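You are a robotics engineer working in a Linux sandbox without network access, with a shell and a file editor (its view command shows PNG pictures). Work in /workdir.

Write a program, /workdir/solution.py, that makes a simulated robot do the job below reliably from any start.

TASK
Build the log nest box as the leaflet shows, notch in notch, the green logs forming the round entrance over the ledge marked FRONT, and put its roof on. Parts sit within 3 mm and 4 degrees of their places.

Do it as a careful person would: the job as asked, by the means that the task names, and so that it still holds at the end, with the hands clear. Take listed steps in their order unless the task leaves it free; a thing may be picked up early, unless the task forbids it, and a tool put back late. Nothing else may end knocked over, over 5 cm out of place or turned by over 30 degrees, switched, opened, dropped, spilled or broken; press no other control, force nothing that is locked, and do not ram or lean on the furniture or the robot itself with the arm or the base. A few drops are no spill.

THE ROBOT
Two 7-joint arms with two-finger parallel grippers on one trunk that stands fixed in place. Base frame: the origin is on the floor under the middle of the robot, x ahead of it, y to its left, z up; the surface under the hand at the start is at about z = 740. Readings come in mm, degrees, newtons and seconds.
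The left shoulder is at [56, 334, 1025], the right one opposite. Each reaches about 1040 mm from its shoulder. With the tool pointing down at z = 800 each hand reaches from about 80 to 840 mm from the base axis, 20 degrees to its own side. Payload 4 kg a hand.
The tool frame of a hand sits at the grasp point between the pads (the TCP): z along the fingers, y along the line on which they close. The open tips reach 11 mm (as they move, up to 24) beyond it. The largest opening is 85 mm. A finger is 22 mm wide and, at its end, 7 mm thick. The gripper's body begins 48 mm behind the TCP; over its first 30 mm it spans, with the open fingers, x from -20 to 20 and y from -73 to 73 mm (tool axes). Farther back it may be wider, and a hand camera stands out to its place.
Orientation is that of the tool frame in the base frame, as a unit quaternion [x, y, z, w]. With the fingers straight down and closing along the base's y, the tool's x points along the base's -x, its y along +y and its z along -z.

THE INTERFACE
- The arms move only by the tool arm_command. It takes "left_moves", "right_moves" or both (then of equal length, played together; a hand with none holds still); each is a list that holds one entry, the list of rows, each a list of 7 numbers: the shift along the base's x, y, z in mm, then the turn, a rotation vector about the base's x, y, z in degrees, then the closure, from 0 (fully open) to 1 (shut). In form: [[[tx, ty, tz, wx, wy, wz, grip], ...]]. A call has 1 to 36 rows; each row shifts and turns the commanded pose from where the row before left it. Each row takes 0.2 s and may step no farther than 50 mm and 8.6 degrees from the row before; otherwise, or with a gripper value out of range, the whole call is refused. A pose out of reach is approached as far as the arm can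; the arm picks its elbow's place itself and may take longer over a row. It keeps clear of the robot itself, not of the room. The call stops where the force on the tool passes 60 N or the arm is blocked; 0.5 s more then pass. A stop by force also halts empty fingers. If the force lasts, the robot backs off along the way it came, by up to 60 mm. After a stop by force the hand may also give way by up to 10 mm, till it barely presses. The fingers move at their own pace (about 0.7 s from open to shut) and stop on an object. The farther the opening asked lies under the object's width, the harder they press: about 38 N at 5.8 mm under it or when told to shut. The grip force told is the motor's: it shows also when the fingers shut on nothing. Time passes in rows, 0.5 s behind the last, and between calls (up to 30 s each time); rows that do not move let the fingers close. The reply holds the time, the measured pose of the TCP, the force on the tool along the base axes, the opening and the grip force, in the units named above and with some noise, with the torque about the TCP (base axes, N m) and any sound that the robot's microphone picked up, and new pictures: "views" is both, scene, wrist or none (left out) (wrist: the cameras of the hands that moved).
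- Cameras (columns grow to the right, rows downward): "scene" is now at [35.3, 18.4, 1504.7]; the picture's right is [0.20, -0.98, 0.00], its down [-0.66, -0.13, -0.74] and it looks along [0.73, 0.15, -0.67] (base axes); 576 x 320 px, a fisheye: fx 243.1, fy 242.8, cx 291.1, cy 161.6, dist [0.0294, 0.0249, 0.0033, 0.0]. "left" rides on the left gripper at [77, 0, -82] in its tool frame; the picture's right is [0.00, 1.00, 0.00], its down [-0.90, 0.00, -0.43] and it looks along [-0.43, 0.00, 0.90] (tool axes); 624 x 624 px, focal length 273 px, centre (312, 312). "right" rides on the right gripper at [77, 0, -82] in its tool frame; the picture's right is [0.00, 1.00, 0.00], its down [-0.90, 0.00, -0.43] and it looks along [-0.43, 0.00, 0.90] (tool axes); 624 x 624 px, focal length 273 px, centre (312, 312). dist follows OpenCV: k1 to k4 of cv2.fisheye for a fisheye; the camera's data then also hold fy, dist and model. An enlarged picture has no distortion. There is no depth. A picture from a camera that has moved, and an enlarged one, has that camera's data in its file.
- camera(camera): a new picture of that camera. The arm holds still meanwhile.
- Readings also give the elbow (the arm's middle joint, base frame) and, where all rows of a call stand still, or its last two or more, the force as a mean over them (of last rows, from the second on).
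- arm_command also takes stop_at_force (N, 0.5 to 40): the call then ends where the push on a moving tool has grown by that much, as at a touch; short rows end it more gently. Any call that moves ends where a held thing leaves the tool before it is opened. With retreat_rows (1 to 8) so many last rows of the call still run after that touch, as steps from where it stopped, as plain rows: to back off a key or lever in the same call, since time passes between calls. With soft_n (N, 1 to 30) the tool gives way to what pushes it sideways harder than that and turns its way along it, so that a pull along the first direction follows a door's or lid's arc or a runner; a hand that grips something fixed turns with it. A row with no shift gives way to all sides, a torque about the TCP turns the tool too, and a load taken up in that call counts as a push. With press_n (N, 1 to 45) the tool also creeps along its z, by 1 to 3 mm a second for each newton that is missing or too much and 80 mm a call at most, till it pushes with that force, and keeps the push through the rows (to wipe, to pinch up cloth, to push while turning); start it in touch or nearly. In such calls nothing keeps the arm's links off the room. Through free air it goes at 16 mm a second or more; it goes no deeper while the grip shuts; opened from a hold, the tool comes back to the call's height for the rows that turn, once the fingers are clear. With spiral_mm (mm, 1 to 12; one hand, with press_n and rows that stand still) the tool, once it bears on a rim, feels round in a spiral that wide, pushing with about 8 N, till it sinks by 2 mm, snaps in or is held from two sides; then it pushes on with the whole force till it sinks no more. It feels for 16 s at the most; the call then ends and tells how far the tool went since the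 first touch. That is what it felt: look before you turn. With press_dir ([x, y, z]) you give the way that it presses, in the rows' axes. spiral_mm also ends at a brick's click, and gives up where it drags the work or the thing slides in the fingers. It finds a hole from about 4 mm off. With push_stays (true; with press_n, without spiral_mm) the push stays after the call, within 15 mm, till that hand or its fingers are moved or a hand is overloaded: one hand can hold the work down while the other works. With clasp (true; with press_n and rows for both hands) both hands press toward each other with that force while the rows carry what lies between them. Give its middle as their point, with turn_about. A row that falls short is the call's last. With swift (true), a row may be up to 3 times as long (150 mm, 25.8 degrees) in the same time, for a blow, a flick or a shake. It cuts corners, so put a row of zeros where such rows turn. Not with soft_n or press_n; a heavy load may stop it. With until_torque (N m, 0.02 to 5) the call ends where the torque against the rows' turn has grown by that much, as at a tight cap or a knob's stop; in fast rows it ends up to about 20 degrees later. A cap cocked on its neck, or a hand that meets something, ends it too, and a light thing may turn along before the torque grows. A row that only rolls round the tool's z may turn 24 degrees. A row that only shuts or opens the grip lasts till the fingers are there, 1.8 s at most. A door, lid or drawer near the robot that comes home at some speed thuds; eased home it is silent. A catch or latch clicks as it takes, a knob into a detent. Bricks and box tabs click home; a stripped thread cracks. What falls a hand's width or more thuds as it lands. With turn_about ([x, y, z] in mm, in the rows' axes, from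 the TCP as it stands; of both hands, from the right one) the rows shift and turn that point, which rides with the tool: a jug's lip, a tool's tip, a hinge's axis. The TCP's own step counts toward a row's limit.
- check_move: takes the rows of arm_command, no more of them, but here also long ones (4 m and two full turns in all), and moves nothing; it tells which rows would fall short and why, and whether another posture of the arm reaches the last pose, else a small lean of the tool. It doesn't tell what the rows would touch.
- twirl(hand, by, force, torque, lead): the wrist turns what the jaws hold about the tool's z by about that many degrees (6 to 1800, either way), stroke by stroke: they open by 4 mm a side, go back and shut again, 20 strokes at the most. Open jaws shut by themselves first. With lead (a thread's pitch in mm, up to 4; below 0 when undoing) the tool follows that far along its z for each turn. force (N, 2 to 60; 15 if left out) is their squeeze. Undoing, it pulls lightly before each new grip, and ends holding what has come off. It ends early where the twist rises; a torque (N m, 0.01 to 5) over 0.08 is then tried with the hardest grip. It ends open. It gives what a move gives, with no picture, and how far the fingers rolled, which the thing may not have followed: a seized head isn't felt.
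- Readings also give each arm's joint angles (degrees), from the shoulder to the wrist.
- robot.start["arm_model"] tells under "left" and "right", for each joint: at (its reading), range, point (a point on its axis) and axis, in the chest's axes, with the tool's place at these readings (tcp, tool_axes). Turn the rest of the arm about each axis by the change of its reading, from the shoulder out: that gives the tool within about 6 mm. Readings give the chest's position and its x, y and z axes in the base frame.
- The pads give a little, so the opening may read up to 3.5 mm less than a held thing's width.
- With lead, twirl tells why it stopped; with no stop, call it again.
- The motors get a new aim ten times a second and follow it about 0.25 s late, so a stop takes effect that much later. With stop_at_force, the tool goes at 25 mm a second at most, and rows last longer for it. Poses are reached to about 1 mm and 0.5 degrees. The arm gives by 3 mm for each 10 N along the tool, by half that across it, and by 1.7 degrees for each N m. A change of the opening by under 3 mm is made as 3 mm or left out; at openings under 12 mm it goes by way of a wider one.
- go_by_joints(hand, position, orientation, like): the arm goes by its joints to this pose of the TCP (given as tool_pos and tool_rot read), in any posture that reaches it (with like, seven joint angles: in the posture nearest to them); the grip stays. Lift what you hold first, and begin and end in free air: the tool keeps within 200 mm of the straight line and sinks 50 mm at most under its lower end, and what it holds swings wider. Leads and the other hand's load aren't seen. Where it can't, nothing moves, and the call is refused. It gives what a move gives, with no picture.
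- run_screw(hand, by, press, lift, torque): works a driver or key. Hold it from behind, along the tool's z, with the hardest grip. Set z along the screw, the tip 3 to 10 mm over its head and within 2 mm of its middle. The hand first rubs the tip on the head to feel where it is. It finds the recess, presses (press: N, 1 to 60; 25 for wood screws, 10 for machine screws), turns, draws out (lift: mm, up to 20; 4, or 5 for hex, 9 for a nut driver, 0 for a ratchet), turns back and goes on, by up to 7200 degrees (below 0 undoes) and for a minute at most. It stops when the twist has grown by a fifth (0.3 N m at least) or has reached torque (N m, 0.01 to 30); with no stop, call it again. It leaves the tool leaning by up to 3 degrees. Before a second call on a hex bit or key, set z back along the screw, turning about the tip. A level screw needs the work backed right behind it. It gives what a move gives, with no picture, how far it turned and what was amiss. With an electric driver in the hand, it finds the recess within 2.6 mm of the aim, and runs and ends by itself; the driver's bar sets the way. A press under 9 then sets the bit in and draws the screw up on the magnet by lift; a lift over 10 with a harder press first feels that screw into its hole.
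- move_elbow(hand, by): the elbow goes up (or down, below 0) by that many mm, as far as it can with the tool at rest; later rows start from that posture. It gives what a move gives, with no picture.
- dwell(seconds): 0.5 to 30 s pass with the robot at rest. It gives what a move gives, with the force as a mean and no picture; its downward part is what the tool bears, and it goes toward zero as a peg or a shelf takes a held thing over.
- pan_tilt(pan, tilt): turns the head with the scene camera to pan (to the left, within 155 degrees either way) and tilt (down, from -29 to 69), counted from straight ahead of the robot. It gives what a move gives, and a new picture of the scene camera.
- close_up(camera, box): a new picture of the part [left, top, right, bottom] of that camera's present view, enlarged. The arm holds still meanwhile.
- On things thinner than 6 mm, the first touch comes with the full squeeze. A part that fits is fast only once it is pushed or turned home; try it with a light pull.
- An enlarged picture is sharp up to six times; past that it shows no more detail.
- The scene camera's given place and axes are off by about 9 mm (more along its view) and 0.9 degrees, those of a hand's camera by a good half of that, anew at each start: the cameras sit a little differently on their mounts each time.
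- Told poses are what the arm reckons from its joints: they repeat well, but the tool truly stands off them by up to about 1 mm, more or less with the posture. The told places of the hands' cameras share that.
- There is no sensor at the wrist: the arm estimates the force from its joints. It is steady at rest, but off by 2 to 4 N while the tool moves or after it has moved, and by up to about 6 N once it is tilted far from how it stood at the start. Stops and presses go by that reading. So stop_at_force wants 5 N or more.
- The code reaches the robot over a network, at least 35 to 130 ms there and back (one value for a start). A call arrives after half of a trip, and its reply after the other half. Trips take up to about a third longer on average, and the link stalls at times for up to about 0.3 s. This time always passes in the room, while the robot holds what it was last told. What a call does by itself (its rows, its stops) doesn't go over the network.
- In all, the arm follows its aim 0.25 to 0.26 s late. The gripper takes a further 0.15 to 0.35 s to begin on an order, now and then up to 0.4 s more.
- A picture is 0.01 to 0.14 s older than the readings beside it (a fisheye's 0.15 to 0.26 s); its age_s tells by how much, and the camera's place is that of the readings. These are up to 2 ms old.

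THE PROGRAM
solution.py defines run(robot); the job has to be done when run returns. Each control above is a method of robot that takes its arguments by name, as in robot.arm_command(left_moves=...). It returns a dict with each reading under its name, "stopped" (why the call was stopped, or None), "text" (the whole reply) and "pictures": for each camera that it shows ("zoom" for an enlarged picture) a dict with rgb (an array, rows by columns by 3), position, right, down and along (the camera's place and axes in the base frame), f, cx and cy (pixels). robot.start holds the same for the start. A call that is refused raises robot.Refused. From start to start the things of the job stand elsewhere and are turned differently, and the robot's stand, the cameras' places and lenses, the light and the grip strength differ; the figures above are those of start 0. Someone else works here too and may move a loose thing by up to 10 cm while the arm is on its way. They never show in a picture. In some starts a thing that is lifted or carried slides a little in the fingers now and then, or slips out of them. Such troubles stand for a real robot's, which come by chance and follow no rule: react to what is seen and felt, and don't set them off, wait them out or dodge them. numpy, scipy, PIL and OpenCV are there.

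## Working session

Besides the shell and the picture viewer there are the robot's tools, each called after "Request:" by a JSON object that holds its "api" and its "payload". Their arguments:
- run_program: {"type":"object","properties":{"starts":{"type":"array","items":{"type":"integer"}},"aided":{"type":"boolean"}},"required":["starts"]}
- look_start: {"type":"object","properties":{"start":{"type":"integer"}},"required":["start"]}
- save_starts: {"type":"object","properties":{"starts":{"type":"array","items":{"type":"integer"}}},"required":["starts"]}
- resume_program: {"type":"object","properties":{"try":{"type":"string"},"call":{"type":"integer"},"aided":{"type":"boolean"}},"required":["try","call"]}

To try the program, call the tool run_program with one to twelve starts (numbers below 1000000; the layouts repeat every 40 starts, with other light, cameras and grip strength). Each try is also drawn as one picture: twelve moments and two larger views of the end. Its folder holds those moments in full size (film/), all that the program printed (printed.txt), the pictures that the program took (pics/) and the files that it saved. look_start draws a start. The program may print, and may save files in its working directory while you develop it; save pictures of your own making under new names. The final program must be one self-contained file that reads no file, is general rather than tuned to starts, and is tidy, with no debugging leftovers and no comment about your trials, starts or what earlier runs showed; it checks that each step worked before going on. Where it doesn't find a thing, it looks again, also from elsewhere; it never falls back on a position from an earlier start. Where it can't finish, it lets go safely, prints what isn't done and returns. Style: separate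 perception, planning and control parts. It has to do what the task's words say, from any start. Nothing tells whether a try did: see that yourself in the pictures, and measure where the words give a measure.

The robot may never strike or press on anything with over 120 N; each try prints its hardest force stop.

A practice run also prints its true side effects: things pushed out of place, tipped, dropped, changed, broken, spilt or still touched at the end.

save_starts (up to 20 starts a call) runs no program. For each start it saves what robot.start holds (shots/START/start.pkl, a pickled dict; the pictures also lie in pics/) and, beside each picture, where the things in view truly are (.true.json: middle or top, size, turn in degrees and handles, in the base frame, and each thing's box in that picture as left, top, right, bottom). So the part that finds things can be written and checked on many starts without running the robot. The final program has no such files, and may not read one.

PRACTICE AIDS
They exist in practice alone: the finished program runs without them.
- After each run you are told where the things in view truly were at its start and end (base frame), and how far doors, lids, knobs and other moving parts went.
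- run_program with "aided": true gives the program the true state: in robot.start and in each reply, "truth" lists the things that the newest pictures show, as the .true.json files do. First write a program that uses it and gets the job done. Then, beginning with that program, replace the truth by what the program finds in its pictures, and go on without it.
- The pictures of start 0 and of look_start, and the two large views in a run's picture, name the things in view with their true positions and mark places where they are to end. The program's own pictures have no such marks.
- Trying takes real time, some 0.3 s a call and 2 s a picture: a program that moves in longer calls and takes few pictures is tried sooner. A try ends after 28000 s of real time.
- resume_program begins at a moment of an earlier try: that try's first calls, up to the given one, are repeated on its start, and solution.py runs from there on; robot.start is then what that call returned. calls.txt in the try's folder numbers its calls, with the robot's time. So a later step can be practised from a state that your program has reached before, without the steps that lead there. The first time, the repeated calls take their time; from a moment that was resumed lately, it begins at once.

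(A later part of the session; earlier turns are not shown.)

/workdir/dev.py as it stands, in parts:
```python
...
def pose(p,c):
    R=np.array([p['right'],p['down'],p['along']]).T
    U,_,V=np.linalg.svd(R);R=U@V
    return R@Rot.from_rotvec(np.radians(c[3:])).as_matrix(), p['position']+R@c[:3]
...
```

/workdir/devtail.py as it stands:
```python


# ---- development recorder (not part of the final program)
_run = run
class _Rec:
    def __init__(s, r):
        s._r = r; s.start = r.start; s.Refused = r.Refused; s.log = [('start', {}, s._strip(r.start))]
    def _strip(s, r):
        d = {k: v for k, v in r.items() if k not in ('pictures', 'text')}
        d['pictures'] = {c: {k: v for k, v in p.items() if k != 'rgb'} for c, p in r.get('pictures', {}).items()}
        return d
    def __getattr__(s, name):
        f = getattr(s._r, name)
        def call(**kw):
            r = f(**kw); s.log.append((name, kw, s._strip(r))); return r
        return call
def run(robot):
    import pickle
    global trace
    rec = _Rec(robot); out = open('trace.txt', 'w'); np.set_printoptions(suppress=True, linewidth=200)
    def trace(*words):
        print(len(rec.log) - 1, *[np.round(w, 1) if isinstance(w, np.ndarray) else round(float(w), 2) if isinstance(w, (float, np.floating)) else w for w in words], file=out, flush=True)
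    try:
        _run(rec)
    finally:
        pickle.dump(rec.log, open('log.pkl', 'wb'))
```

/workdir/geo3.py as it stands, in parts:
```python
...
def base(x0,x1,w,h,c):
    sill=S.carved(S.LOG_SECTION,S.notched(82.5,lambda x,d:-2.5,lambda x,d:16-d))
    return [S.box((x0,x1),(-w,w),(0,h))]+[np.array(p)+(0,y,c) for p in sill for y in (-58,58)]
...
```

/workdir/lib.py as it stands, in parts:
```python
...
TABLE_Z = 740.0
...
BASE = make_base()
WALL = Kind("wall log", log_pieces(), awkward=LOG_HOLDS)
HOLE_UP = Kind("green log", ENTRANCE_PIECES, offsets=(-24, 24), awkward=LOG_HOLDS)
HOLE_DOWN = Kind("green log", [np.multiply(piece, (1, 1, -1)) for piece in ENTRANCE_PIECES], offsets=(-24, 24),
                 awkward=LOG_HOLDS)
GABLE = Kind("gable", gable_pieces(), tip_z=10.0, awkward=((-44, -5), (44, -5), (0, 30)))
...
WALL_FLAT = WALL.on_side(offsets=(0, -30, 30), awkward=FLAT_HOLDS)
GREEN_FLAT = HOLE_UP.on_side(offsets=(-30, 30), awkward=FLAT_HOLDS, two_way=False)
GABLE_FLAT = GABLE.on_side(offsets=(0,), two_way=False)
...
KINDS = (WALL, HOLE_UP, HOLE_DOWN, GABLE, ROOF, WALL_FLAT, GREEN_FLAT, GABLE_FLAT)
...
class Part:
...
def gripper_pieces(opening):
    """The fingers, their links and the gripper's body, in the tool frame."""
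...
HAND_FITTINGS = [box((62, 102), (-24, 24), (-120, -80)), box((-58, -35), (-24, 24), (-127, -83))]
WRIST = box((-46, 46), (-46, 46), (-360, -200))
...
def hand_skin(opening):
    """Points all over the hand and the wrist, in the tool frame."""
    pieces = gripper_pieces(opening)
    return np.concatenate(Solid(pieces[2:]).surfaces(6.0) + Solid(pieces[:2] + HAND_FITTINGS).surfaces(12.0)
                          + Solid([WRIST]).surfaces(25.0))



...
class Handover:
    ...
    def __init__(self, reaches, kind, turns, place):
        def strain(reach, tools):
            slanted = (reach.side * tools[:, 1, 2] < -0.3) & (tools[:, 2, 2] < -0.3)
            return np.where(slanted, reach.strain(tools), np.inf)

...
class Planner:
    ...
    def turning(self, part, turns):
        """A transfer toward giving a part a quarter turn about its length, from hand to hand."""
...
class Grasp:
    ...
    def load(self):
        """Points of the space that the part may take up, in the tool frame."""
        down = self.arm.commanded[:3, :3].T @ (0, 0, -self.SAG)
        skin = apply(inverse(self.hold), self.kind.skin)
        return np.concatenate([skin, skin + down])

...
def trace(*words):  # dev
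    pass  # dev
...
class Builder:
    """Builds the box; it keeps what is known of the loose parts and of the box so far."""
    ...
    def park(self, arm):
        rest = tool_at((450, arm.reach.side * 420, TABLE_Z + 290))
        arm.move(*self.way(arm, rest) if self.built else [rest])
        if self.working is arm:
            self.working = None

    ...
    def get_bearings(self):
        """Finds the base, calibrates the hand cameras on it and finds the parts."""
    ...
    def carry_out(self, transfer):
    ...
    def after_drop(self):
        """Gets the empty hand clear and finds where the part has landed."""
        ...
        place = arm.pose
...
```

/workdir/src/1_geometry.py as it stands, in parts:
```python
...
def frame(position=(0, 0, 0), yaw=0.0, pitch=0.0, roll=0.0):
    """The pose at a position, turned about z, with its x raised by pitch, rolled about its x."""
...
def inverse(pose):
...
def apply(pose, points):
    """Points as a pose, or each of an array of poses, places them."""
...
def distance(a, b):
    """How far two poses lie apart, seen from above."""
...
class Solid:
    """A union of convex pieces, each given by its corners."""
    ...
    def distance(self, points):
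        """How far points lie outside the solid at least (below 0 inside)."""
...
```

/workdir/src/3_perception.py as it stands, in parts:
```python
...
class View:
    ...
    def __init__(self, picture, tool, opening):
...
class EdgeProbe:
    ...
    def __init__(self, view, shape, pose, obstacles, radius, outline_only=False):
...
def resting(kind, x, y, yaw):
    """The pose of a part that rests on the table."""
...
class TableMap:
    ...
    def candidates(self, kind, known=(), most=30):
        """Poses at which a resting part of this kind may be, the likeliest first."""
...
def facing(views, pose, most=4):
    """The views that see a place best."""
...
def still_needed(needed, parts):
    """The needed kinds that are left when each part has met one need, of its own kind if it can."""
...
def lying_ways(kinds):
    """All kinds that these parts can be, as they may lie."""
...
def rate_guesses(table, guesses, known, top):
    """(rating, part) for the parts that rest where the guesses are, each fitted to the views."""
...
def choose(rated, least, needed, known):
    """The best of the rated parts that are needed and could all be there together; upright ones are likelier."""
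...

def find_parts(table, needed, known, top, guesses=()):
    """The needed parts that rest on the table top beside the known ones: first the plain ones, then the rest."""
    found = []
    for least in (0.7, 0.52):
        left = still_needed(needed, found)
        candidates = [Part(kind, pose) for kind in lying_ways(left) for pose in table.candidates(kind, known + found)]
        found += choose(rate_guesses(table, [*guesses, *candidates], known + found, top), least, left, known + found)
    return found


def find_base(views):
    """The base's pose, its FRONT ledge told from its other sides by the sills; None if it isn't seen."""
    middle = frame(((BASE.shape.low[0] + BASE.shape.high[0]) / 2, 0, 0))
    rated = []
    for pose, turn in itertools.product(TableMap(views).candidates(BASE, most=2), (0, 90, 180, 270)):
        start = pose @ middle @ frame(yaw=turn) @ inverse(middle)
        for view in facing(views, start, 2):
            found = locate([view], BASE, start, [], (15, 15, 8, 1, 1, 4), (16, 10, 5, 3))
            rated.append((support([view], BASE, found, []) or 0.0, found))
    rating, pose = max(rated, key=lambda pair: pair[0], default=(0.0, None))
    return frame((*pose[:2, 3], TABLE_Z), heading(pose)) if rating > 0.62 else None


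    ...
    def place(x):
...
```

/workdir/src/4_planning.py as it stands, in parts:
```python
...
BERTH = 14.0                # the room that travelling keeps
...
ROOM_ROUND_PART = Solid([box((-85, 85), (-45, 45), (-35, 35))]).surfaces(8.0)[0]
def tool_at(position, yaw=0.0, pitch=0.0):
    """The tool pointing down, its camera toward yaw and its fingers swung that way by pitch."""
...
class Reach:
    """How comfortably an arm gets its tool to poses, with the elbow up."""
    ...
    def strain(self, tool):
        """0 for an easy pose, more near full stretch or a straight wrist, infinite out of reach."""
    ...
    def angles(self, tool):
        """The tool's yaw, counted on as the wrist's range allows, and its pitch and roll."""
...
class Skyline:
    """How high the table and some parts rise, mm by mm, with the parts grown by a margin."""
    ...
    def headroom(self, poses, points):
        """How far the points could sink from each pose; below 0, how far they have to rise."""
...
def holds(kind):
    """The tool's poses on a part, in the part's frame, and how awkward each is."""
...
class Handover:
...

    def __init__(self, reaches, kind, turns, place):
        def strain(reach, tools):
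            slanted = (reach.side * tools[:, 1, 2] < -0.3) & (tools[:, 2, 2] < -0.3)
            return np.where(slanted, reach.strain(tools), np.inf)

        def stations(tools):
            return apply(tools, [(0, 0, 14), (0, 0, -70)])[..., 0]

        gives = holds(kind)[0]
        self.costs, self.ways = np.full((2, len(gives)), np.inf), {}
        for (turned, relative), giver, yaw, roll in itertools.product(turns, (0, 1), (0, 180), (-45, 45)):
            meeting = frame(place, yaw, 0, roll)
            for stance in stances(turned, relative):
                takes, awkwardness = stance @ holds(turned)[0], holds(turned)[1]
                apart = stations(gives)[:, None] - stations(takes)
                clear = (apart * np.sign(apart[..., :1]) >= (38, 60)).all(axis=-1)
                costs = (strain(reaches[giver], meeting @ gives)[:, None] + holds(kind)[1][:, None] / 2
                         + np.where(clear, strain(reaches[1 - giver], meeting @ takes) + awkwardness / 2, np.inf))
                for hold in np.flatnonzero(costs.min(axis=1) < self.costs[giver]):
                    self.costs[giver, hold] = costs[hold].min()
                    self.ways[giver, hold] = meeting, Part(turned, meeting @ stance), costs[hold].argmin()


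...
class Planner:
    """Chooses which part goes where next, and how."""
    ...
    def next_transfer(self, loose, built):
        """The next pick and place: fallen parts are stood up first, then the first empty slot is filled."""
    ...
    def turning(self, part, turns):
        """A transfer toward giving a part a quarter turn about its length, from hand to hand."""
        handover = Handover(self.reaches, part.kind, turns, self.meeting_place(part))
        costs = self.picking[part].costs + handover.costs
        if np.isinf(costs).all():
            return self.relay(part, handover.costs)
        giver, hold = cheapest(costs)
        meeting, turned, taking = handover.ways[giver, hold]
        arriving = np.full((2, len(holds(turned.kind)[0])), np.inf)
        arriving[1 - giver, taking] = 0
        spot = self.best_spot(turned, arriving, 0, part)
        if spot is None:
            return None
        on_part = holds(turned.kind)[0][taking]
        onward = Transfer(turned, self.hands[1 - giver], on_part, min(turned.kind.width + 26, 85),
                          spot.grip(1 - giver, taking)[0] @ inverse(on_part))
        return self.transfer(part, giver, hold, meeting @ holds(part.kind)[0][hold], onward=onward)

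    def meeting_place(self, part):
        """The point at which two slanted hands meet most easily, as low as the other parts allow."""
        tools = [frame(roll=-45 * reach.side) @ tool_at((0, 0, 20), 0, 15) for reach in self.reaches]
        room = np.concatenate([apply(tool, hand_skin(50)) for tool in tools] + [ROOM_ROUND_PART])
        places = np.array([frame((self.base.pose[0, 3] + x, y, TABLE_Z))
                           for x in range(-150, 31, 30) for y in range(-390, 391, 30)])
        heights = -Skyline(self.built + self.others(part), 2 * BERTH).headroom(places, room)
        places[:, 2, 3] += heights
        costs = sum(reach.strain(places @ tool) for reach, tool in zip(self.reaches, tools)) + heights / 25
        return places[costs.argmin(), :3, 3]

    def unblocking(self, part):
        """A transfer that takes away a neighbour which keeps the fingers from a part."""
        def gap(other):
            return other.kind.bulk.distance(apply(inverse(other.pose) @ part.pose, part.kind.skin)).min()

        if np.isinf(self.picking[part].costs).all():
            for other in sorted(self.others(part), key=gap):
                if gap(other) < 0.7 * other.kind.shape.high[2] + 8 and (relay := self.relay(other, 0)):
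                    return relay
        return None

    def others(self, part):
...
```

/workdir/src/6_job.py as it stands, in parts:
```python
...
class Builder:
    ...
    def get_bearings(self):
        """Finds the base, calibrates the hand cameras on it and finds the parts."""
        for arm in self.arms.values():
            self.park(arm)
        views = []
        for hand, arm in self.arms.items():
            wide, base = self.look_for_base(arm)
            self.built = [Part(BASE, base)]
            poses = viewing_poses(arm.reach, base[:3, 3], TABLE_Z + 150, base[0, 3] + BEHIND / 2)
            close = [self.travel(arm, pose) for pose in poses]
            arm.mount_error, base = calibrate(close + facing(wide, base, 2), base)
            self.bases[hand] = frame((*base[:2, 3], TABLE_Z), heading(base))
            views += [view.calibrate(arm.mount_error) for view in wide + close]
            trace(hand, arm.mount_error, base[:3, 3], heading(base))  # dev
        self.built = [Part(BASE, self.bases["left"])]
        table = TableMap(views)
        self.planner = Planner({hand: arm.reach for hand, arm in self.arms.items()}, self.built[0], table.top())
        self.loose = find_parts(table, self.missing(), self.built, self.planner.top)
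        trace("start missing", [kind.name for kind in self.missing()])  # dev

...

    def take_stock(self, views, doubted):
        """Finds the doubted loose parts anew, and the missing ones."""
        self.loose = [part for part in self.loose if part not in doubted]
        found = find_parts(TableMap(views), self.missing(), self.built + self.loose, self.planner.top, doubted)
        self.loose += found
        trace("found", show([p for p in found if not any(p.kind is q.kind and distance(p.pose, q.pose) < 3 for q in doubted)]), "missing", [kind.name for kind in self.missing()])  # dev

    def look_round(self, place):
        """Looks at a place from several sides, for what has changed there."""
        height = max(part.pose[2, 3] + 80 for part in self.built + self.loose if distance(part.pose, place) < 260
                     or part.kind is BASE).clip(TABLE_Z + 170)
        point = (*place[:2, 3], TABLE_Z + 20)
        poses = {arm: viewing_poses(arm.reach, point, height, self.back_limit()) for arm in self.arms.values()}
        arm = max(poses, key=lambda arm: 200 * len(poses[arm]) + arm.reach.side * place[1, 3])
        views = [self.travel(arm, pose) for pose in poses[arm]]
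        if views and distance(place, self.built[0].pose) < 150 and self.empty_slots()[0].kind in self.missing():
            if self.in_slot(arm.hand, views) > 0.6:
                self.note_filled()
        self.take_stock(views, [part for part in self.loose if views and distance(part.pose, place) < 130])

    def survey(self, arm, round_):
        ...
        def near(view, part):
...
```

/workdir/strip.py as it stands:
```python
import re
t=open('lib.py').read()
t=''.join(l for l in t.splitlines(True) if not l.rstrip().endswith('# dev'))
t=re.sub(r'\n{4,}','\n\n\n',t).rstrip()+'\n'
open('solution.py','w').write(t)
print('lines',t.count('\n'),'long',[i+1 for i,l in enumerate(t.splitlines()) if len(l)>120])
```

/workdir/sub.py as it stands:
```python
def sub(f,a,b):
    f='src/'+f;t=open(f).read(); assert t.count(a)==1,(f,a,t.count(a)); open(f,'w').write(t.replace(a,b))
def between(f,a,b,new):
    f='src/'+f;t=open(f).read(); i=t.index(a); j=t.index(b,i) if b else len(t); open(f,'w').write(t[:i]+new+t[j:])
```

View /workdir/pics/a.png

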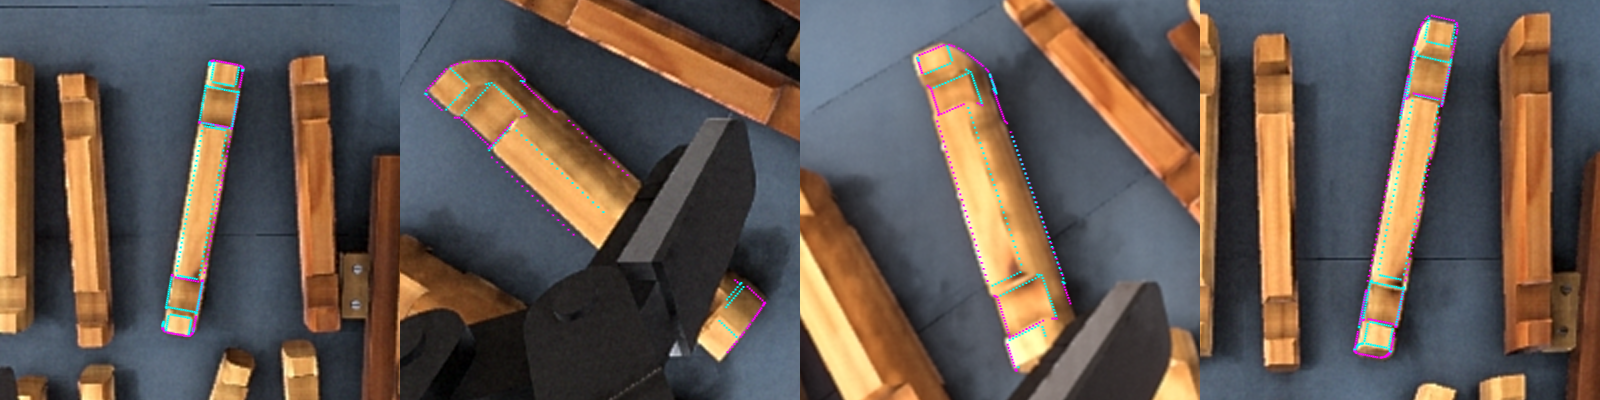

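```bash
cd /workdir && python3 - <<'E'
from sub import *
between('3_perception.py','def find_parts(','def find_base','''def find_parts(table, needed, known, top, least, former=()):
    """The needed parts that rest on the table top beside the known ones and are rated above least.

    The plain ones are found first, so that they don't blur the rest; former parts count as likely to be still there.
    """
    found = []
    for bar in (0.7, least):
        left, present = still_needed(needed, found), known + found
        guesses = [Part(kind, pose) for kind in lying_ways(left) for pose in table.candidates(kind, present)]
        rated = [(rating + 0.1, part) for rating, part in rate_guesses(table, former, present, top)]
        found += choose(rated + rate_guesses(table, guesses, present, top), bar, left, present)
    return found


''')
sub('6_job.py','self.built, self.planner.top)','self.built, self.planner.top, 0.42)')
sub('6_job.py','def take_stock(self, views, doubted):','def take_stock(self, views, doubted, least):')
sub('6_job.py','self.planner.top, doubted)','self.planner.top, least, doubted)')
sub('6_job.py','distance(part.pose, place) < 130])','distance(part.pose, place) < 130], 0.55)')
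sub('6_job.py','''        self.take_stock(views, [part for part in self.loose
                                if sum(near(view, part) for view in facing(views, part.pose)) > 1])''','''        shown = [part for part in self.loose if sum(near(view, part) for view in facing(views, part.pose)) > 1]
        self.take_stock(views, shown, 0.42 if round_ else 0.55)''')
sub('4_planning.py','def __init__(self, reaches, kind, turns, place):','def __init__(self, reaches, kind, turns, places):')
sub('4_planning.py','''        for (turned, relative), giver, yaw, roll in itertools.product(turns, (0, 1), (0, 180), (-45, 45)):
            meeting = frame(place, yaw, 0, roll)
''','''        for (turned, relative), giver, place, yaw, roll in itertools.product(turns, (0, 1), places, (0, 180), (-45, 45)):
            meeting = frame(place, yaw, 0, roll)
''')
sub('4_planning.py','''                costs = (strain(reaches[giver], meeting @ gives)[:, None] + holds(kind)[1][:, None] / 2
                         + np.where(clear, strain(reaches[1 - giver], meeting @ takes) + awkwardness / 2, np.inf))
''','''                giving = strain(reaches[giver], meeting @ gives) + holds(kind)[1] / 2 + (place[2] - TABLE_Z) / 25
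                taking = strain(reaches[1 - giver], meeting @ takes) + awkwardness / 2
                costs = np.where(clear, giving[:, None] + taking, np.inf)
''')
sub('4_planning.py','self.meeting_place(part))','self.meeting_places(part))')
between('4_planning.py','    def meeting_place(','    def unblocking','''    def meeting_places(self, part):
        """Points at which two slanted hands could meet, each as low as the other parts allow."""
        tools = [frame(roll=-45 * reach.side) @ tool_at((x, 0, 20), 0, pitch)
                 for reach in self.reaches for x, pitch in ((-40, 38), (0, 15), (50, 0))]
        room = np.concatenate([apply(tool, hand_skin(50)) for tool in tools] + [ROOM_ROUND_PART])
        places = np.array([frame((self.base.pose[0, 3] + x, y, TABLE_Z))
                           for x in (-120, -70, -20, 30) for y in range(-360, 361, 45)])
        heights = -Skyline(self.built + self.others(part), 1.5 * BERTH).headroom(places, room)
        return places[:, :3, 3] + np.outer(heights, (0, 0, 1))

''')
E
sh build.sh; cat > t21.py <<'E'
from t18 import *
KN={k.name:k for k in KINDS}
def situation(st,nb):
    start,b,top,F=pickle.load(open(f'sit{st}.pkl','rb'));base=Part(BASE,b)
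    P=Planner({h:Reach(start,h) for h in ('left','right')},base,Solid(top))
    return P,[Part(KN[n],p) for n,p in F],P.finished[:nb+1]
def hand(op): return Solid(gripper_pieces(op)+HAND_FITTINGS+[WRIST])
def tell(P,tr):
    if tr is None: print('None');return
    R=dict(zip(P.hands,P.reaches))
    s=f'{tr.part.kind.name} {tr.hand} hold {tr.hold[:3,3]} pick {R[tr.hand].angles(tr.part.pose@tr.hold)} goal {tr.goal[:3,3]} {R[tr.hand].angles(tr.goal@tr.hold)}'
    if tr.onward:
        o=tr.onward;g=tr.goal@tr.hold;t=o.part.pose@o.hold
        gap=min(hand(o.opening).distance(apply(inverse(t)@g,hand_skin(tr.part.kind.width))).min(),hand(o.opening).distance(apply(inverse(t)@g,hand_skin(min(tr.part.kind.width+24,85)))).min())
        s+=f' -> {o.part.kind.name} {o.hold[:3,3]} {R[o.hand].angles(t)} gap {gap:.1f} to {o.goal[:3,3]}'
    print(s)
if __name__=='__main__':
    P,F,built=situation(0,5);t=time.time();tell(P,P.next_transfer(F,built));print(time.time()-t)
    for kind,up in ((GABLE_FLAT,GABLE),(GREEN_FLAT,HOLE_DOWN),(HOLE_UP,HOLE_DOWN)):
      for yaw,y in ((0,-330),(180,-330),(70,-330),(0,400),(180,400)):
        old=[p for p in F if p.kind is up][0];L=[p for p in F if p is not old and p.kind is not WALL_FLAT and abs(p.pose[1,3]+260)>10]
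        tell(P,P.next_transfer(L+[Part(kind,resting(kind,540,y,yaw))],built))
E
python3 t21.py
```

```text
WALLFLAT right hold [74.    0.   16.48] pick [  2.66  -0.   180.  ] goal [544.94 315.   799.15] [  0.  -0. 225.] -> wall [-2.43  0.   16.55] [  7.11   7.05 134.56] gap 37.4 to [635.36 339.83 756.  ]
1.4528262615203857
GABLEFLAT right hold [0.   0.   8.71] pick [  0.  -0. 180.] goal [ 484.19 -319.9   750.  ] [-60.  -0. 180.]
GABLEFLAT right hold [0.   0.   8.71] pick [ -0.  -0. 180.] goal [544.94 360.   796.  ] [ -0.  -0. 225.] -> gable [-48.79   0.    21.31] [ 14.43  14.   133.22] gap 16.8 to [725.36 339.67 756.  ]
GABLEFLAT right hold [ 0.   -0.    8.71] pick [-110.   -0.  180.] goal [544.94 360.   796.  ] [ -0.  -0. 225.] -> gable [-48.79   0.    21.31] [ 14.43  14.   133.22] gap 16.8 to [725.36 339.67 756.  ]
GABLEFLAT left hold [0.   0.   8.71] pick [ -0.  -0. 180.] goal [ 594.94 -315.    842.99] [ -0.  -0. 135.] -> gable [-48.79   0.    21.31] [-14.43  14.   226.78] gap 16.8 to [ 574.19 -320.06  756.  ]
GABLEFLAT left hold [0.   0.   8.71] pick [ -0.  -0. 180.] goal [455.15 220.15 750.  ] [ 60.  -0. 180.]
GREENFLAT right hold [30.    0.   16.48] pick [  0.  -0. 180.] goal [544.94 360.   796.  ] [  0.  -0. 225.] -> down [-28.79   0.    17.31] [ 14.43  14.   133.22] gap 21.7 to [725.52 429.67 756.  ]
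GREENFLAT right hold [-30.     0.    16.48] pick [ -0.  -0. 180.] goal [544.94 360.   796.  ] [180.  -0. 135.] -> down [68.21  0.   17.31] [ 14.43  14.   133.22] gap 16.8 to [695.36 339.72 756.  ]
GREENFLAT right hold [27.75  0.   18.04] pick [ 70.  10. 180.] goal [594.94 360.   796.  ] [ -7.11   7.05 225.44] -> down [-28.79   0.    17.31] [ 14.43  14.   133.22] gap 19.0 to [725.52 429.67 756.  ]
GREENFLAT left hold [30.    0.   16.48] pick [ -0.  -0. 180.] goal [ 544.94 -360.    849.42] [-180.   -0.  225.] -> down [68.21  0.   17.31] [-14.43  14.   226.78] gap 16.8 to [ 753.98 -440.38  756.  ]
GREENFLAT left hold [-30.     0.    16.48] pick [ -0.  -0. 180.] goal [644.94 360.   796.  ] [ -0.  -0. 135.] -> down [-26.43   0.    16.55] [ -7.11   7.05 225.44] gap 21.6 to [485.26 280.1  756.  ]
up right hold [24.  0. 15.] pick [-12.36  -0.   180.  ] goal [544.94 360.   796.  ] [  0.  -0. 225.] -> GREENFLAT [-34.44   0.    18.86] [ 14.43  14.   133.22] gap 20.9 to [725.36 339.67 750.  ]
up right hold [24.  0. 15.] pick [-12.36  -0.   180.  ] goal [544.94 360.   796.  ] [  0.  -0. 225.] -> GREENFLAT [-34.44   0.    18.86] [ 14.43  14.   133.22] gap 20.9 to [725.36 339.67 750.  ]
up right hold [24.  0. 15.] pick [-12.36  -0.   180.  ] goal [544.94 360.   796.  ] [  0.  -0. 225.] -> GREENFLAT [-34.44   0.    18.86] [ 14.43  14.   133.22] gap 20.9 to [725.36 339.67 750.  ]
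up right hold [24.  0. 15.] pick [-12.36  -0.   180.  ] goal [544.94 315.   811.21] [ -0.  -0. 225.] -> GREENFLAT [-32.25   0.    18.04] [  7.11   7.05 134.56] gap 21.3 to [695.36 339.72 750.  ]
up right hold [24.  0. 15.] pick [-12.36  -0.   180.  ] goal [544.94 315.   811.21] [ -0.  -0. 225.] -> GREENFLAT [-32.25   0.    18.04] [  7.11   7.05 134.56] gap 21.3 to [695.36 339.72 750.  ]
```

```bash
cd /workdir && python3 - <<'E'
from sub import *
sub('4_planning.py','''            slanted = (reach.side * tools[:, 1, 2] < -0.3) & (tools[:, 2, 2] < -0.3)''','''            slanted = (reach.side * tools[:, 1, 2] < -0.3) & (tools[:, 2, 2] < -0.3) & (tools[:, 0, 0] > 0)''')
sub('4_planning.py','''                giving = strain(reaches[giver], meeting @ gives) + holds(kind)[1] / 2 + (place[2] - TABLE_Z) / 25
''','''                giving = strain(reaches[giver], meeting @ gives) + holds(kind)[1] / 2
''')
sub('4_planning.py','''giving[:, None] + taking, np.inf)
''','''giving[:, None] + taking, np.inf) + (place[2] - TABLE_Z) / 25 + abs(place[1]) / 150
''')
E
cat > build.sh <<'E'
cd /workdir; cat src/[0-9]_*.py > lib.py
if [ "$1" = final ]; then python3 strip.py; else cat lib.py devtail.py $1 > solution.py; fi
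python3 -c "import lib"
E
cat > test_turn.py <<'E'

def _build(self):
    self.get_bearings()
    for kind in (WALL, HOLE_UP, GABLE):
        part = max((p for p in self.loose if p.kind is kind), key=lambda p: abs(p.pose[1, 3]))
        for step in range(6):
            self.planner.next_transfer(self.loose, self.built)
            tr = self.planner.turning(part, part.kind.turns) if step == 0 else self.planner.next_transfer(self.loose, self.built)
            if tr is None or tr.slot: break
            trace("TURN" if tr.onward else "relay", tr.part.kind.name, tr.hand, tr.part.pose[:2, 3], tr.hold[:3, 3], tr.goal[:3, 3])
            try: self.carry_out(tr)
            except Dropped: self.after_drop()
    self.park(self.working)
Builder.build = _build
E
sh build.sh test_turn.py
```

```text
(no output)
```

Request:
{"api": "run_program", "payload": {"starts": [44,49]}}

```text
start 44: the program ran to its end; ended at 316 s after 97 calls; force stops 0; side effects: none; picture: runs/011_start44/film.png
truly, at the start (base frame, mm): wall log middle [547.0, 260.0, 756.0], turned -6.0 degrees; wall log middle [523.0, 317.0, 756.0], turned -2.0 degrees; wall log middle [517.0, 362.0, 756.0], turned 4.0 degrees; wall log middle [543.0, 421.0, 756.0], turned -1.0 degrees; wall log middle [533.0, 466.0, 756.0], turned -2.0 degrees; wall log middle [544.0, 550.0, 756.0], turned -9.0 degrees; wall log middle [734.0, 250.0, 756.0], turned 10.0 degrees; wall log middle [734.0, 312.0, 756.0], turned 0.0 degrees; entrance log middle [534.0, -54.0, 756.0], turned -6.0 degrees; wall log middle [714.0, 365.0, 756.0], turned -2.0 degrees; wall log middle [744.0, 417.0, 756.0], turned 5.0 degrees; wall log middle [726.0, 466.0, 756.0], turned -2.0 degrees; entrance log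 middle [535.0, -107.0, 756.0], turned -1.0 degrees; wall log middle [860.0, 516.0, 756.0], turned -2.0 degrees; wall log middle [512.0, -168.0, 756.0], turned 2.0 degrees; wall log middle [520.0, -229.0, 756.0], turned 4.0 degrees
truly, at the end (base frame, mm): wall log middle [547.0, 260.0, 756.0], turned -6.0 degrees; wall log middle [523.0, 317.0, 756.0], turned -2.0 degrees; wall log middle [517.0, 362.0, 756.0], turned 4.0 degrees; wall log middle [543.0, 421.0, 756.0], turned -1.0 degrees; wall log middle [533.0, 466.0, 756.0], turned -2.0 degrees; wall log middle [575.0, 609.0, 756.0], turned 30.0 degrees; wall log middle [734.0, 250.0, 756.0], turned 10.0 degrees; wall log middle [734.0, 312.0, 756.0], turned 0.0 degrees; entrance log middle [599.0, -34.0, 756.0], turned -6.0 degrees; wall log middle [714.0, 365.0, 756.0], turned -2.0 degrees; wall log middle [744.0, 417.0, 756.0], turned 5.0 degrees; wall log middle [726.0, 466.0, 756.0], turned -2.0 degrees; entrance log middle [535.0, -107.0, 756.0], turned -1.0 degrees; wall log middle [860.0, 516.0, 756.0], turned -2.0 degrees; wall log middle [512.0, -168.0, 756.0], turned 2.0 degrees; wall log middle [520.0, -229.0, 756.0], turned 4.0 degrees

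start 49: the program ran to its end; ended at 359 s after 122 calls; force stops 0; side effects: none; picture: runs/011_start49/film.png
truly, at the start (base frame, mm): wall log middle [546.0, 160.0, 756.0], turned 4.0 degrees; wall log middle [535.0, 207.0, 756.0], turned 0.0 degrees; wall log middle [551.0, 256.0, 756.0], turned 7.0 degrees; wall log middle [535.0, 311.0, 756.0], turned 0.0 degrees; wall log middle [537.0, 369.0, 756.0], turned -1.0 degrees; wall log middle [545.0, 462.0, 756.0], turned -4.0 degrees; wall log middle [762.0, 140.0, 756.0], turned 1.0 degrees; wall log middle [783.0, 190.0, 756.0], turned -3.0 degrees; entrance log middle [511.0, -163.0, 756.0], turned 3.0 degrees; wall log middle [813.0, 264.0, 756.0], turned -180.0 degrees; wall log middle [735.0, 306.0, 756.0], turned -2.0 degrees; wall log middle [747.0, 353.0, 756.0], turned -2.0 degrees; entrance log middle [535.0, -207.0, 756.0], turned -1.0 degrees; wall log middle [727.0, 433.0, 756.0], turned -15.0 degrees; wall log middle [528.0, -266.0, 756.0], turned 6.0 degrees; wall log middle [510.0, -316.0, 756.0], turned 1.0 degrees
truly, at the end (base frame, mm): wall log middle [546.0, 160.0, 756.0], turned 4.0 degrees; wall log middle [535.0, 207.0, 756.0], turned 0.0 degrees; wall log middle [551.0, 256.0, 756.0], turned 7.0 degrees; wall log middle [535.0, 311.0, 756.0], turned 0.0 degrees; wall log middle [537.0, 369.0, 756.0], turned -1.0 degrees; wall log middle [637.0, 570.0, 756.0], turned 30.0 degrees; wall log middle [762.0, 140.0, 756.0], turned 1.0 degrees; wall log middle [783.0, 190.0, 756.0], turned -3.0 degrees; entrance log middle [544.0, -569.0, 756.0], turned -30.0 degrees; wall log middle [813.0, 264.0, 756.0], turned -180.0 degrees; wall log middle [735.0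, 306.0, 756.0], turned -2.0 degrees; wall log middle [747.0, 353.0, 756.0], turned -2.0 degrees; entrance log middle [535.0, -207.0, 756.0], turned -1.0 degrees; wall log middle [727.0, 433.0, 756.0], turned -15.0 degrees; wall log middle [528.0, -266.0, 756.0], turned 6.0 degrees; wall log middle [510.0, -316.0, 756.0], turned 1.0 degrees
```

```bash
cd /workdir && ls && wc -l src/*.py && cat build.sh && ls runs | tail -20
```

```text
build.sh
cal0.npy
cal0.py
cal007.pkl
col.py
dev.py
devtail.py
ev.sh
geo1.py
geo2.py
geo3.py
geo4.py
geo5.py
h.pkl
hov.py
hov2.py
lib.py
mont.py
ortho0.py
pairs.pkl
parts007.pkl
pics
rect.py
runs
shots
sit0.pkl
sit48.pkl
solution.py
src
src_ctx2
start0
strip.py
sub.py
t1.py
t10.py
t11.py
t12.py
t13.py
t14.py
t15.py
t16.py
t17.py
t18.py
t19.py
t2.py
t20.py
t21.py
t22.py
t3.py
t4.py
t5.py
t6.py
t7.py
t8.py
t9.py
test_turn.py
tri.py
   18 src/0_head.py
  161 src/1_geometry.py
  163 src/2_kit.py
  417 src/3_perception.py
  390 src/4_planning.py
  145 src/5_control.py
  306 src/6_job.py
 1600 total
cd /workdir; cat src/[0-9]_*.py > lib.py
if [ "$1" = final ]; then python3 strip.py; else cat lib.py devtail.py $1 > solution.py; fi
python3 -c "import lib"
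009_start42
009_start43
009_start45
009_start46
009_start47
009_start48
010_start0
010_start41
010_start42
010_start43
010_start45
010_start46
010_start47
010_start48
010_start49
010_start50
010_start51
010_start52
011_start44
011_start49
```

```bash
cd /workdir && for d in runs/011_start*; do echo == $d; cat $d/trace.txt | head -80; done; cat test_turn.py 2>/dev/null || cat src/test_turn.py
```

```text
== runs/011_start44
12 left [-2.9  1.3  5.7 -0.3 -0.  -0.1] [665.3 100.  738.6] 0.03
23 right [ 1.5 -1.3 -2.1 -0.   0.1  0.2] [665.4  99.6 740.6] -0.07
23 start missing []
23 TURN wall left [544.3 548. ] [-29.4   0.   16.5] [695.3  45.  828.2]
25   look 0.77 [-0.7  1.7  0.2]
26   look 0.65 [-0.   0.8  0. ]
28   grip 19.9 [ 0.4  0.1 -0.5  0.1  0.1  0.2] [0.2 1.1 2.7]
28   look 0.67 [-1.2 -0.1 -0.1]
30     slide [0. 0. 0.] 0.8
33 HANDOVER False 31.9 [ 0.7 -0.  -0.1  0.   0.1  0.1] [-0.4  1.2  0.7] [ 1.   1.5 -1.4] [ 11.  53.   9.  83. -71.  53.  40.] [ -1.  75. -47.  43.   2.  58. -11.]
37     slide [0. 0. 0.] 0.58
38   set False [ 0.4 -0.5 -0.8  0.2 -0.2 -0.2] [0.1 1.8 0.1]
40 TURN WALLFLAT right [455.3 129.9] [30.   0.  16.5] [695.3  45.  828.2]
41   look 0.95 [ 0.5 -0.6  0.5]
42   look 0.92 [-0.1 -0.2 -0. ]
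44   grip 31.9 [ 0.4  0.   0.1  0.1 -0.1 -0.2] [0.4 1.2 1.7]
44   look 0.96 [0.1 0.4 0.3]
46     slide [0. 0. 0.] 0.68
49 HANDOVER False 19.9 [-0.3 -0.7 -1.2 -0.1 -0.1 -0.1] [-1.8  2.1  2. ] [-0.4  1.3 -1.3] [ -0.  75. -45.  43.  -1.  58. -10.] [ 11.  53.   9.  83. -71.  53.  40.]
53     slide [ 0.  -0.2  0. ] 0.68
54   set False [-0.3  0.2  0.3  0.1  0.1 -0.1] [0.6 1.7 4.1]
56 TURN up right [534.  -53.3] [24.  0. 15.] [695.3  45.  828.2]
58   look 0.86 [ 0.1 -0.9 -0.1]
59   look 0.02 [-4.1  1.6 -0.6]
64 found wall [546. 444. 756.] [-0.  0.] -1 r1.00; up [598. -34. 756.] [-0. -0.] -6 r0.74 missing []
64 TURN gable right [ 571.1 -377.6] [44.  0. 19.] [545.3 315.  828. ]
65   look 0.89 [ 0.5 -1.  -0.1]
66   look 0.97 [0.2 0.1 0. ]
68   grip 19.9 [ 0.2 -0.2 -0.2 -0.2 -0.  -0.1] [-0.1  1.1  0.1]
68   look 0.81 [-1.  -1.5  0.1]
70     slide [-0.8 -2.8  0. ] 0.61
73 HANDOVER False 71.1 [ 0.3  0.2 -0.2 -0.1  0.1  0.2] [-1.2  1.4  4.9] [-0.4  1.3 -1.5] [ 20.  79. -64.  47.  35.  42. -48.] [ -7.  45.  29. 112. -79.  71.  81.]
77     slide [0. 0. 0.] 0.62
78   set False [ 0.7 -0.   0.3 -0.3  0.   0.2] [1.5 2.2 3.4]
80 TURN GABLEFLAT left [725. 610.] [-1.8 -0.  11.6] [545.3 315.  828. ]
81   look 0.76 [-0.3 -0.5  0.4]
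82   look 0.73 [-0.9 -0.2 -0.2]
84   grip 71.1 [ 0.6  0.3 -0.2  0.2  0.1  0.1] [1.1 2.1 2.4]
84   look 0.79 [-0.4 -1.2 -0.1]
86     slide [ 0.  -0.5  0. ] 0.71
89 HANDOVER False 19.9 [-0.5  0.7  0.7 -0.2  0.3  0.1] [-1.4  1.   1.1] [0.  4.3 0.9] [ -8.  47.  29. 111. -79.  72.  82.] [ 23.  81. -64.  44.  35.  42. -47.]
93     slide [0. 0. 0.] 0.73
94   set False [-0.3 -0.1 -1.9  0.  -0.  -0.1] [-0.2  1.8 -0.9]
== runs/011_start49
12 left [ 3.  -0.3 -2.1  0.4  0.3  0.3] [665.1   0.2 738.8] -0.14
23 right [-0.4  5.1 -2.7 -0.  -1.2  0.2] [665.8  -0.5 740.2] 0.06
23 start missing []
23 TURN wall left [545.4 462.2] [27. -0. 15.] [695.1 -45.  828.2]
25   look 0.77 [-0.3  0.  -0.1]
26   look 0.74 [0.3 0.1 0. ]
28   grip 20.0 [-0.1  0.3 -0.6  0.5 -0.1 -0.1] [-1.7  1.  -1.1]
28   look 0.73 [ 0.1  0.3 -0. ]
30     slide [0. 0. 0.] 0.84
33 HANDOVER False 31.9 [ 0.7 -0.4  0.8 -0.1 -0.1 -0.1] [ 2.8 -0.3  0.9] [-0.3  0.3 -2.4] [ 12.  68.   0.  46. -50.  65.  10.] [-23.  70. -62.  82.  24.  31. -24.]
37     slide [0.  0.2 0. ] 0.75
38   set False [ 1.  -0.3 -0.6  0.1  0.  -0.3] [0.2 0.9 1.9]
40 TURN WALLFLAT right [ 694.1 -419.9] [-32.3   0.   18. ] [695.1 -45.  828.2]
41   look 0.97 [ 0.3 -1.4 -0.1]
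42   look 0.97 [-0.2 -0.1 -0. ]
44   grip 31.9 [ 0.3  0.5 -0.3  0.  -0.   0.2] [ 0.  -0.3  2.9]
44   look 0.98 [-0.2 -1.5  0.6]
46     slide [ 0.  -0.2  0. ] 0.71
49 HANDOVER False 20.0 [-0.3  0.8  0.4 -0.2 -0.1 -0.2] [ 0.5  0.1 -1.1] [ 1.1  0.3 -3.4] [-23.  70. -61.  82.  23.  30. -24.] [ 12.  68.   1.  47. -52.  65.  10.]
53     slide [0. 0. 0.] 0.74
54   set False [ 0.3 -1.1  0.2  0.1  0.3  0. ] [0.  1.6 2. ]
56 TURN up right [ 511.9 -162.9] [24. -0. 15.] [695.1  45.  828.2]
58   look 0.83 [ 0.  -0.1 -0.3]
59   look 0.75 [-0.3 -0.3  0.1]
61   grip 20.0 [ 0.2  0.4 -0.2 -0.   0.3 -0.2] [-1.6 -0.6  2.1]
61   look 0.75 [-0.1 -1.8  0.3]
63     slide [0. 0. 0.] 0.72
66 HANDOVER False 31.9 [-0.1 -0.2 -0.3 -0.2  0.2  0.2] [ 2.1 -0.7  0.2] [ 1.1  1.3 -1.6] [ -5.  81. -70.  45.  28.  59. -22.] [  9.  52.   6.  84. -70.  51.  40.]
70     slide [0. 0. 0.] 0.74
71   set False [ 0.1 -0.   1.1 -0.   0.  -0.1] [-1.9 -1.1  5.6]
73 TURN GREENFLAT left [636.3 510.3] [-32.3   0.   18. ] [695.1  45.  828.2]
74   look 0.89 [-0.4  0.6 -0. ]
75   look 0.84 [-0.4 -0.2  0. ]
77   grip 31.9 [ 0.1  0.4 -0.6  0.1 -0.  -0. ] [-0.4  1.   0.9]
77   look 0.74 [0.1 0.1 0. ]
79     slide [0. 0. 0.] 0.78
82 HANDOVER False 20.0 [ 0.7  0.1  0.8  0.4 -0.1  0.2] [-1.2  0.1  1.7] [ 0.2 -0.7 -1.6] [  9.  52.   5.  84. -69.  51.  40.] [ -5.  82. -71.  45.  29.  59. -23.]
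86     slide [0. 0. 0.] 0.72
87   set False [ 0.6  0.2 -0.4  0.2  0.1 -0.1] [-1.4 -0.1  1.5]
89 TURN gable right [ 715.  -512.8] [-48.8   0.   21.3] [ 545.1 -315.   842.7]
90   look 0.87 [-0.8 -0.7  0.1]
91   look 0.92 [-0.2 -0.2 -0. ]
93   grip 20.0 [ 0.1 -0.2 -0.2  0.1  0.2  0.3] [-1.1  0.2 -0.5]
93   look 0.78 [ 0.  -0.9  0.3]
95     slide [0. 0. 0.] 0.75
98 HANDOVER False 71.3 [-0.3  0.1  0.1  0.1 -0.  -0.1] [ 0.4 -0.7 -0.7] [ 1.1 -0.1 -1.7] [-75.  69. -74. 116.  33.  29. -12.] [ 44.  62.   4.  55. -55.  44.  -7.]
102     slide [0. 0. 0.] 0.77
103   set False [ 0.4  0.   0.2  0.1 -0.1  0.3] [-0.1  0.9  3. ]
105 TURN GABLEFLAT left [576.1 450.4] [0.  0.  8.7] [ 545.1 -315.   842.7]
106   look 0.73 [ 1.1  0.6 -0. ]
107   look 0.72 [-0.3  0.   0. ]
109   grip 71.3 [-0.1 -0.4 -0.3  0.1 -0.2  0.3] [-0.7 -0.5  0.4]
109   look 0.65 [-0.3  0.1 -0.1]
111     slide [0. 0. 0.] 0.79
114 HANDOVER False 20.0 [ 0.5  0.3  0.9 -0.1  0.  -0.2] [ 1.8 -0.2 -0.2] [ 1.1 -0.1 -0.6] [ 41.  62.   1.  59. -56.  41.  -3.] [-72.  69. -70. 117.  33.  25. -12.]
118     slide [ 0.   0.  -0.2] 0.62
119   set False [ 0.   0.3 -0.8  0.1 -0.1  0.1] [ 0.3 -3.   0.4]

def _build(self):
    self.get_bearings()
    for kind in (WALL, HOLE_UP, GABLE):
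        part = max((p for p in self.loose if p.kind is kind), key=lambda p: abs(p.pose[1, 3]))
        for step in range(6):
            self.planner.next_transfer(self.loose, self.built)
            tr = self.planner.turning(part, part.kind.turns) if step == 0 else self.planner.next_transfer(self.loose, self.built)
            if tr is None or tr.slot: break
            trace("TURN" if tr.onward else "relay", tr.part.kind.name, tr.hand, tr.part.pose[:2, 3], tr.hold[:3, 3], tr.goal[:3, 3])
            try: self.carry_out(tr)
            except Dropped: self.after_drop()
    self.park(self.working)
Builder.build = _build
```

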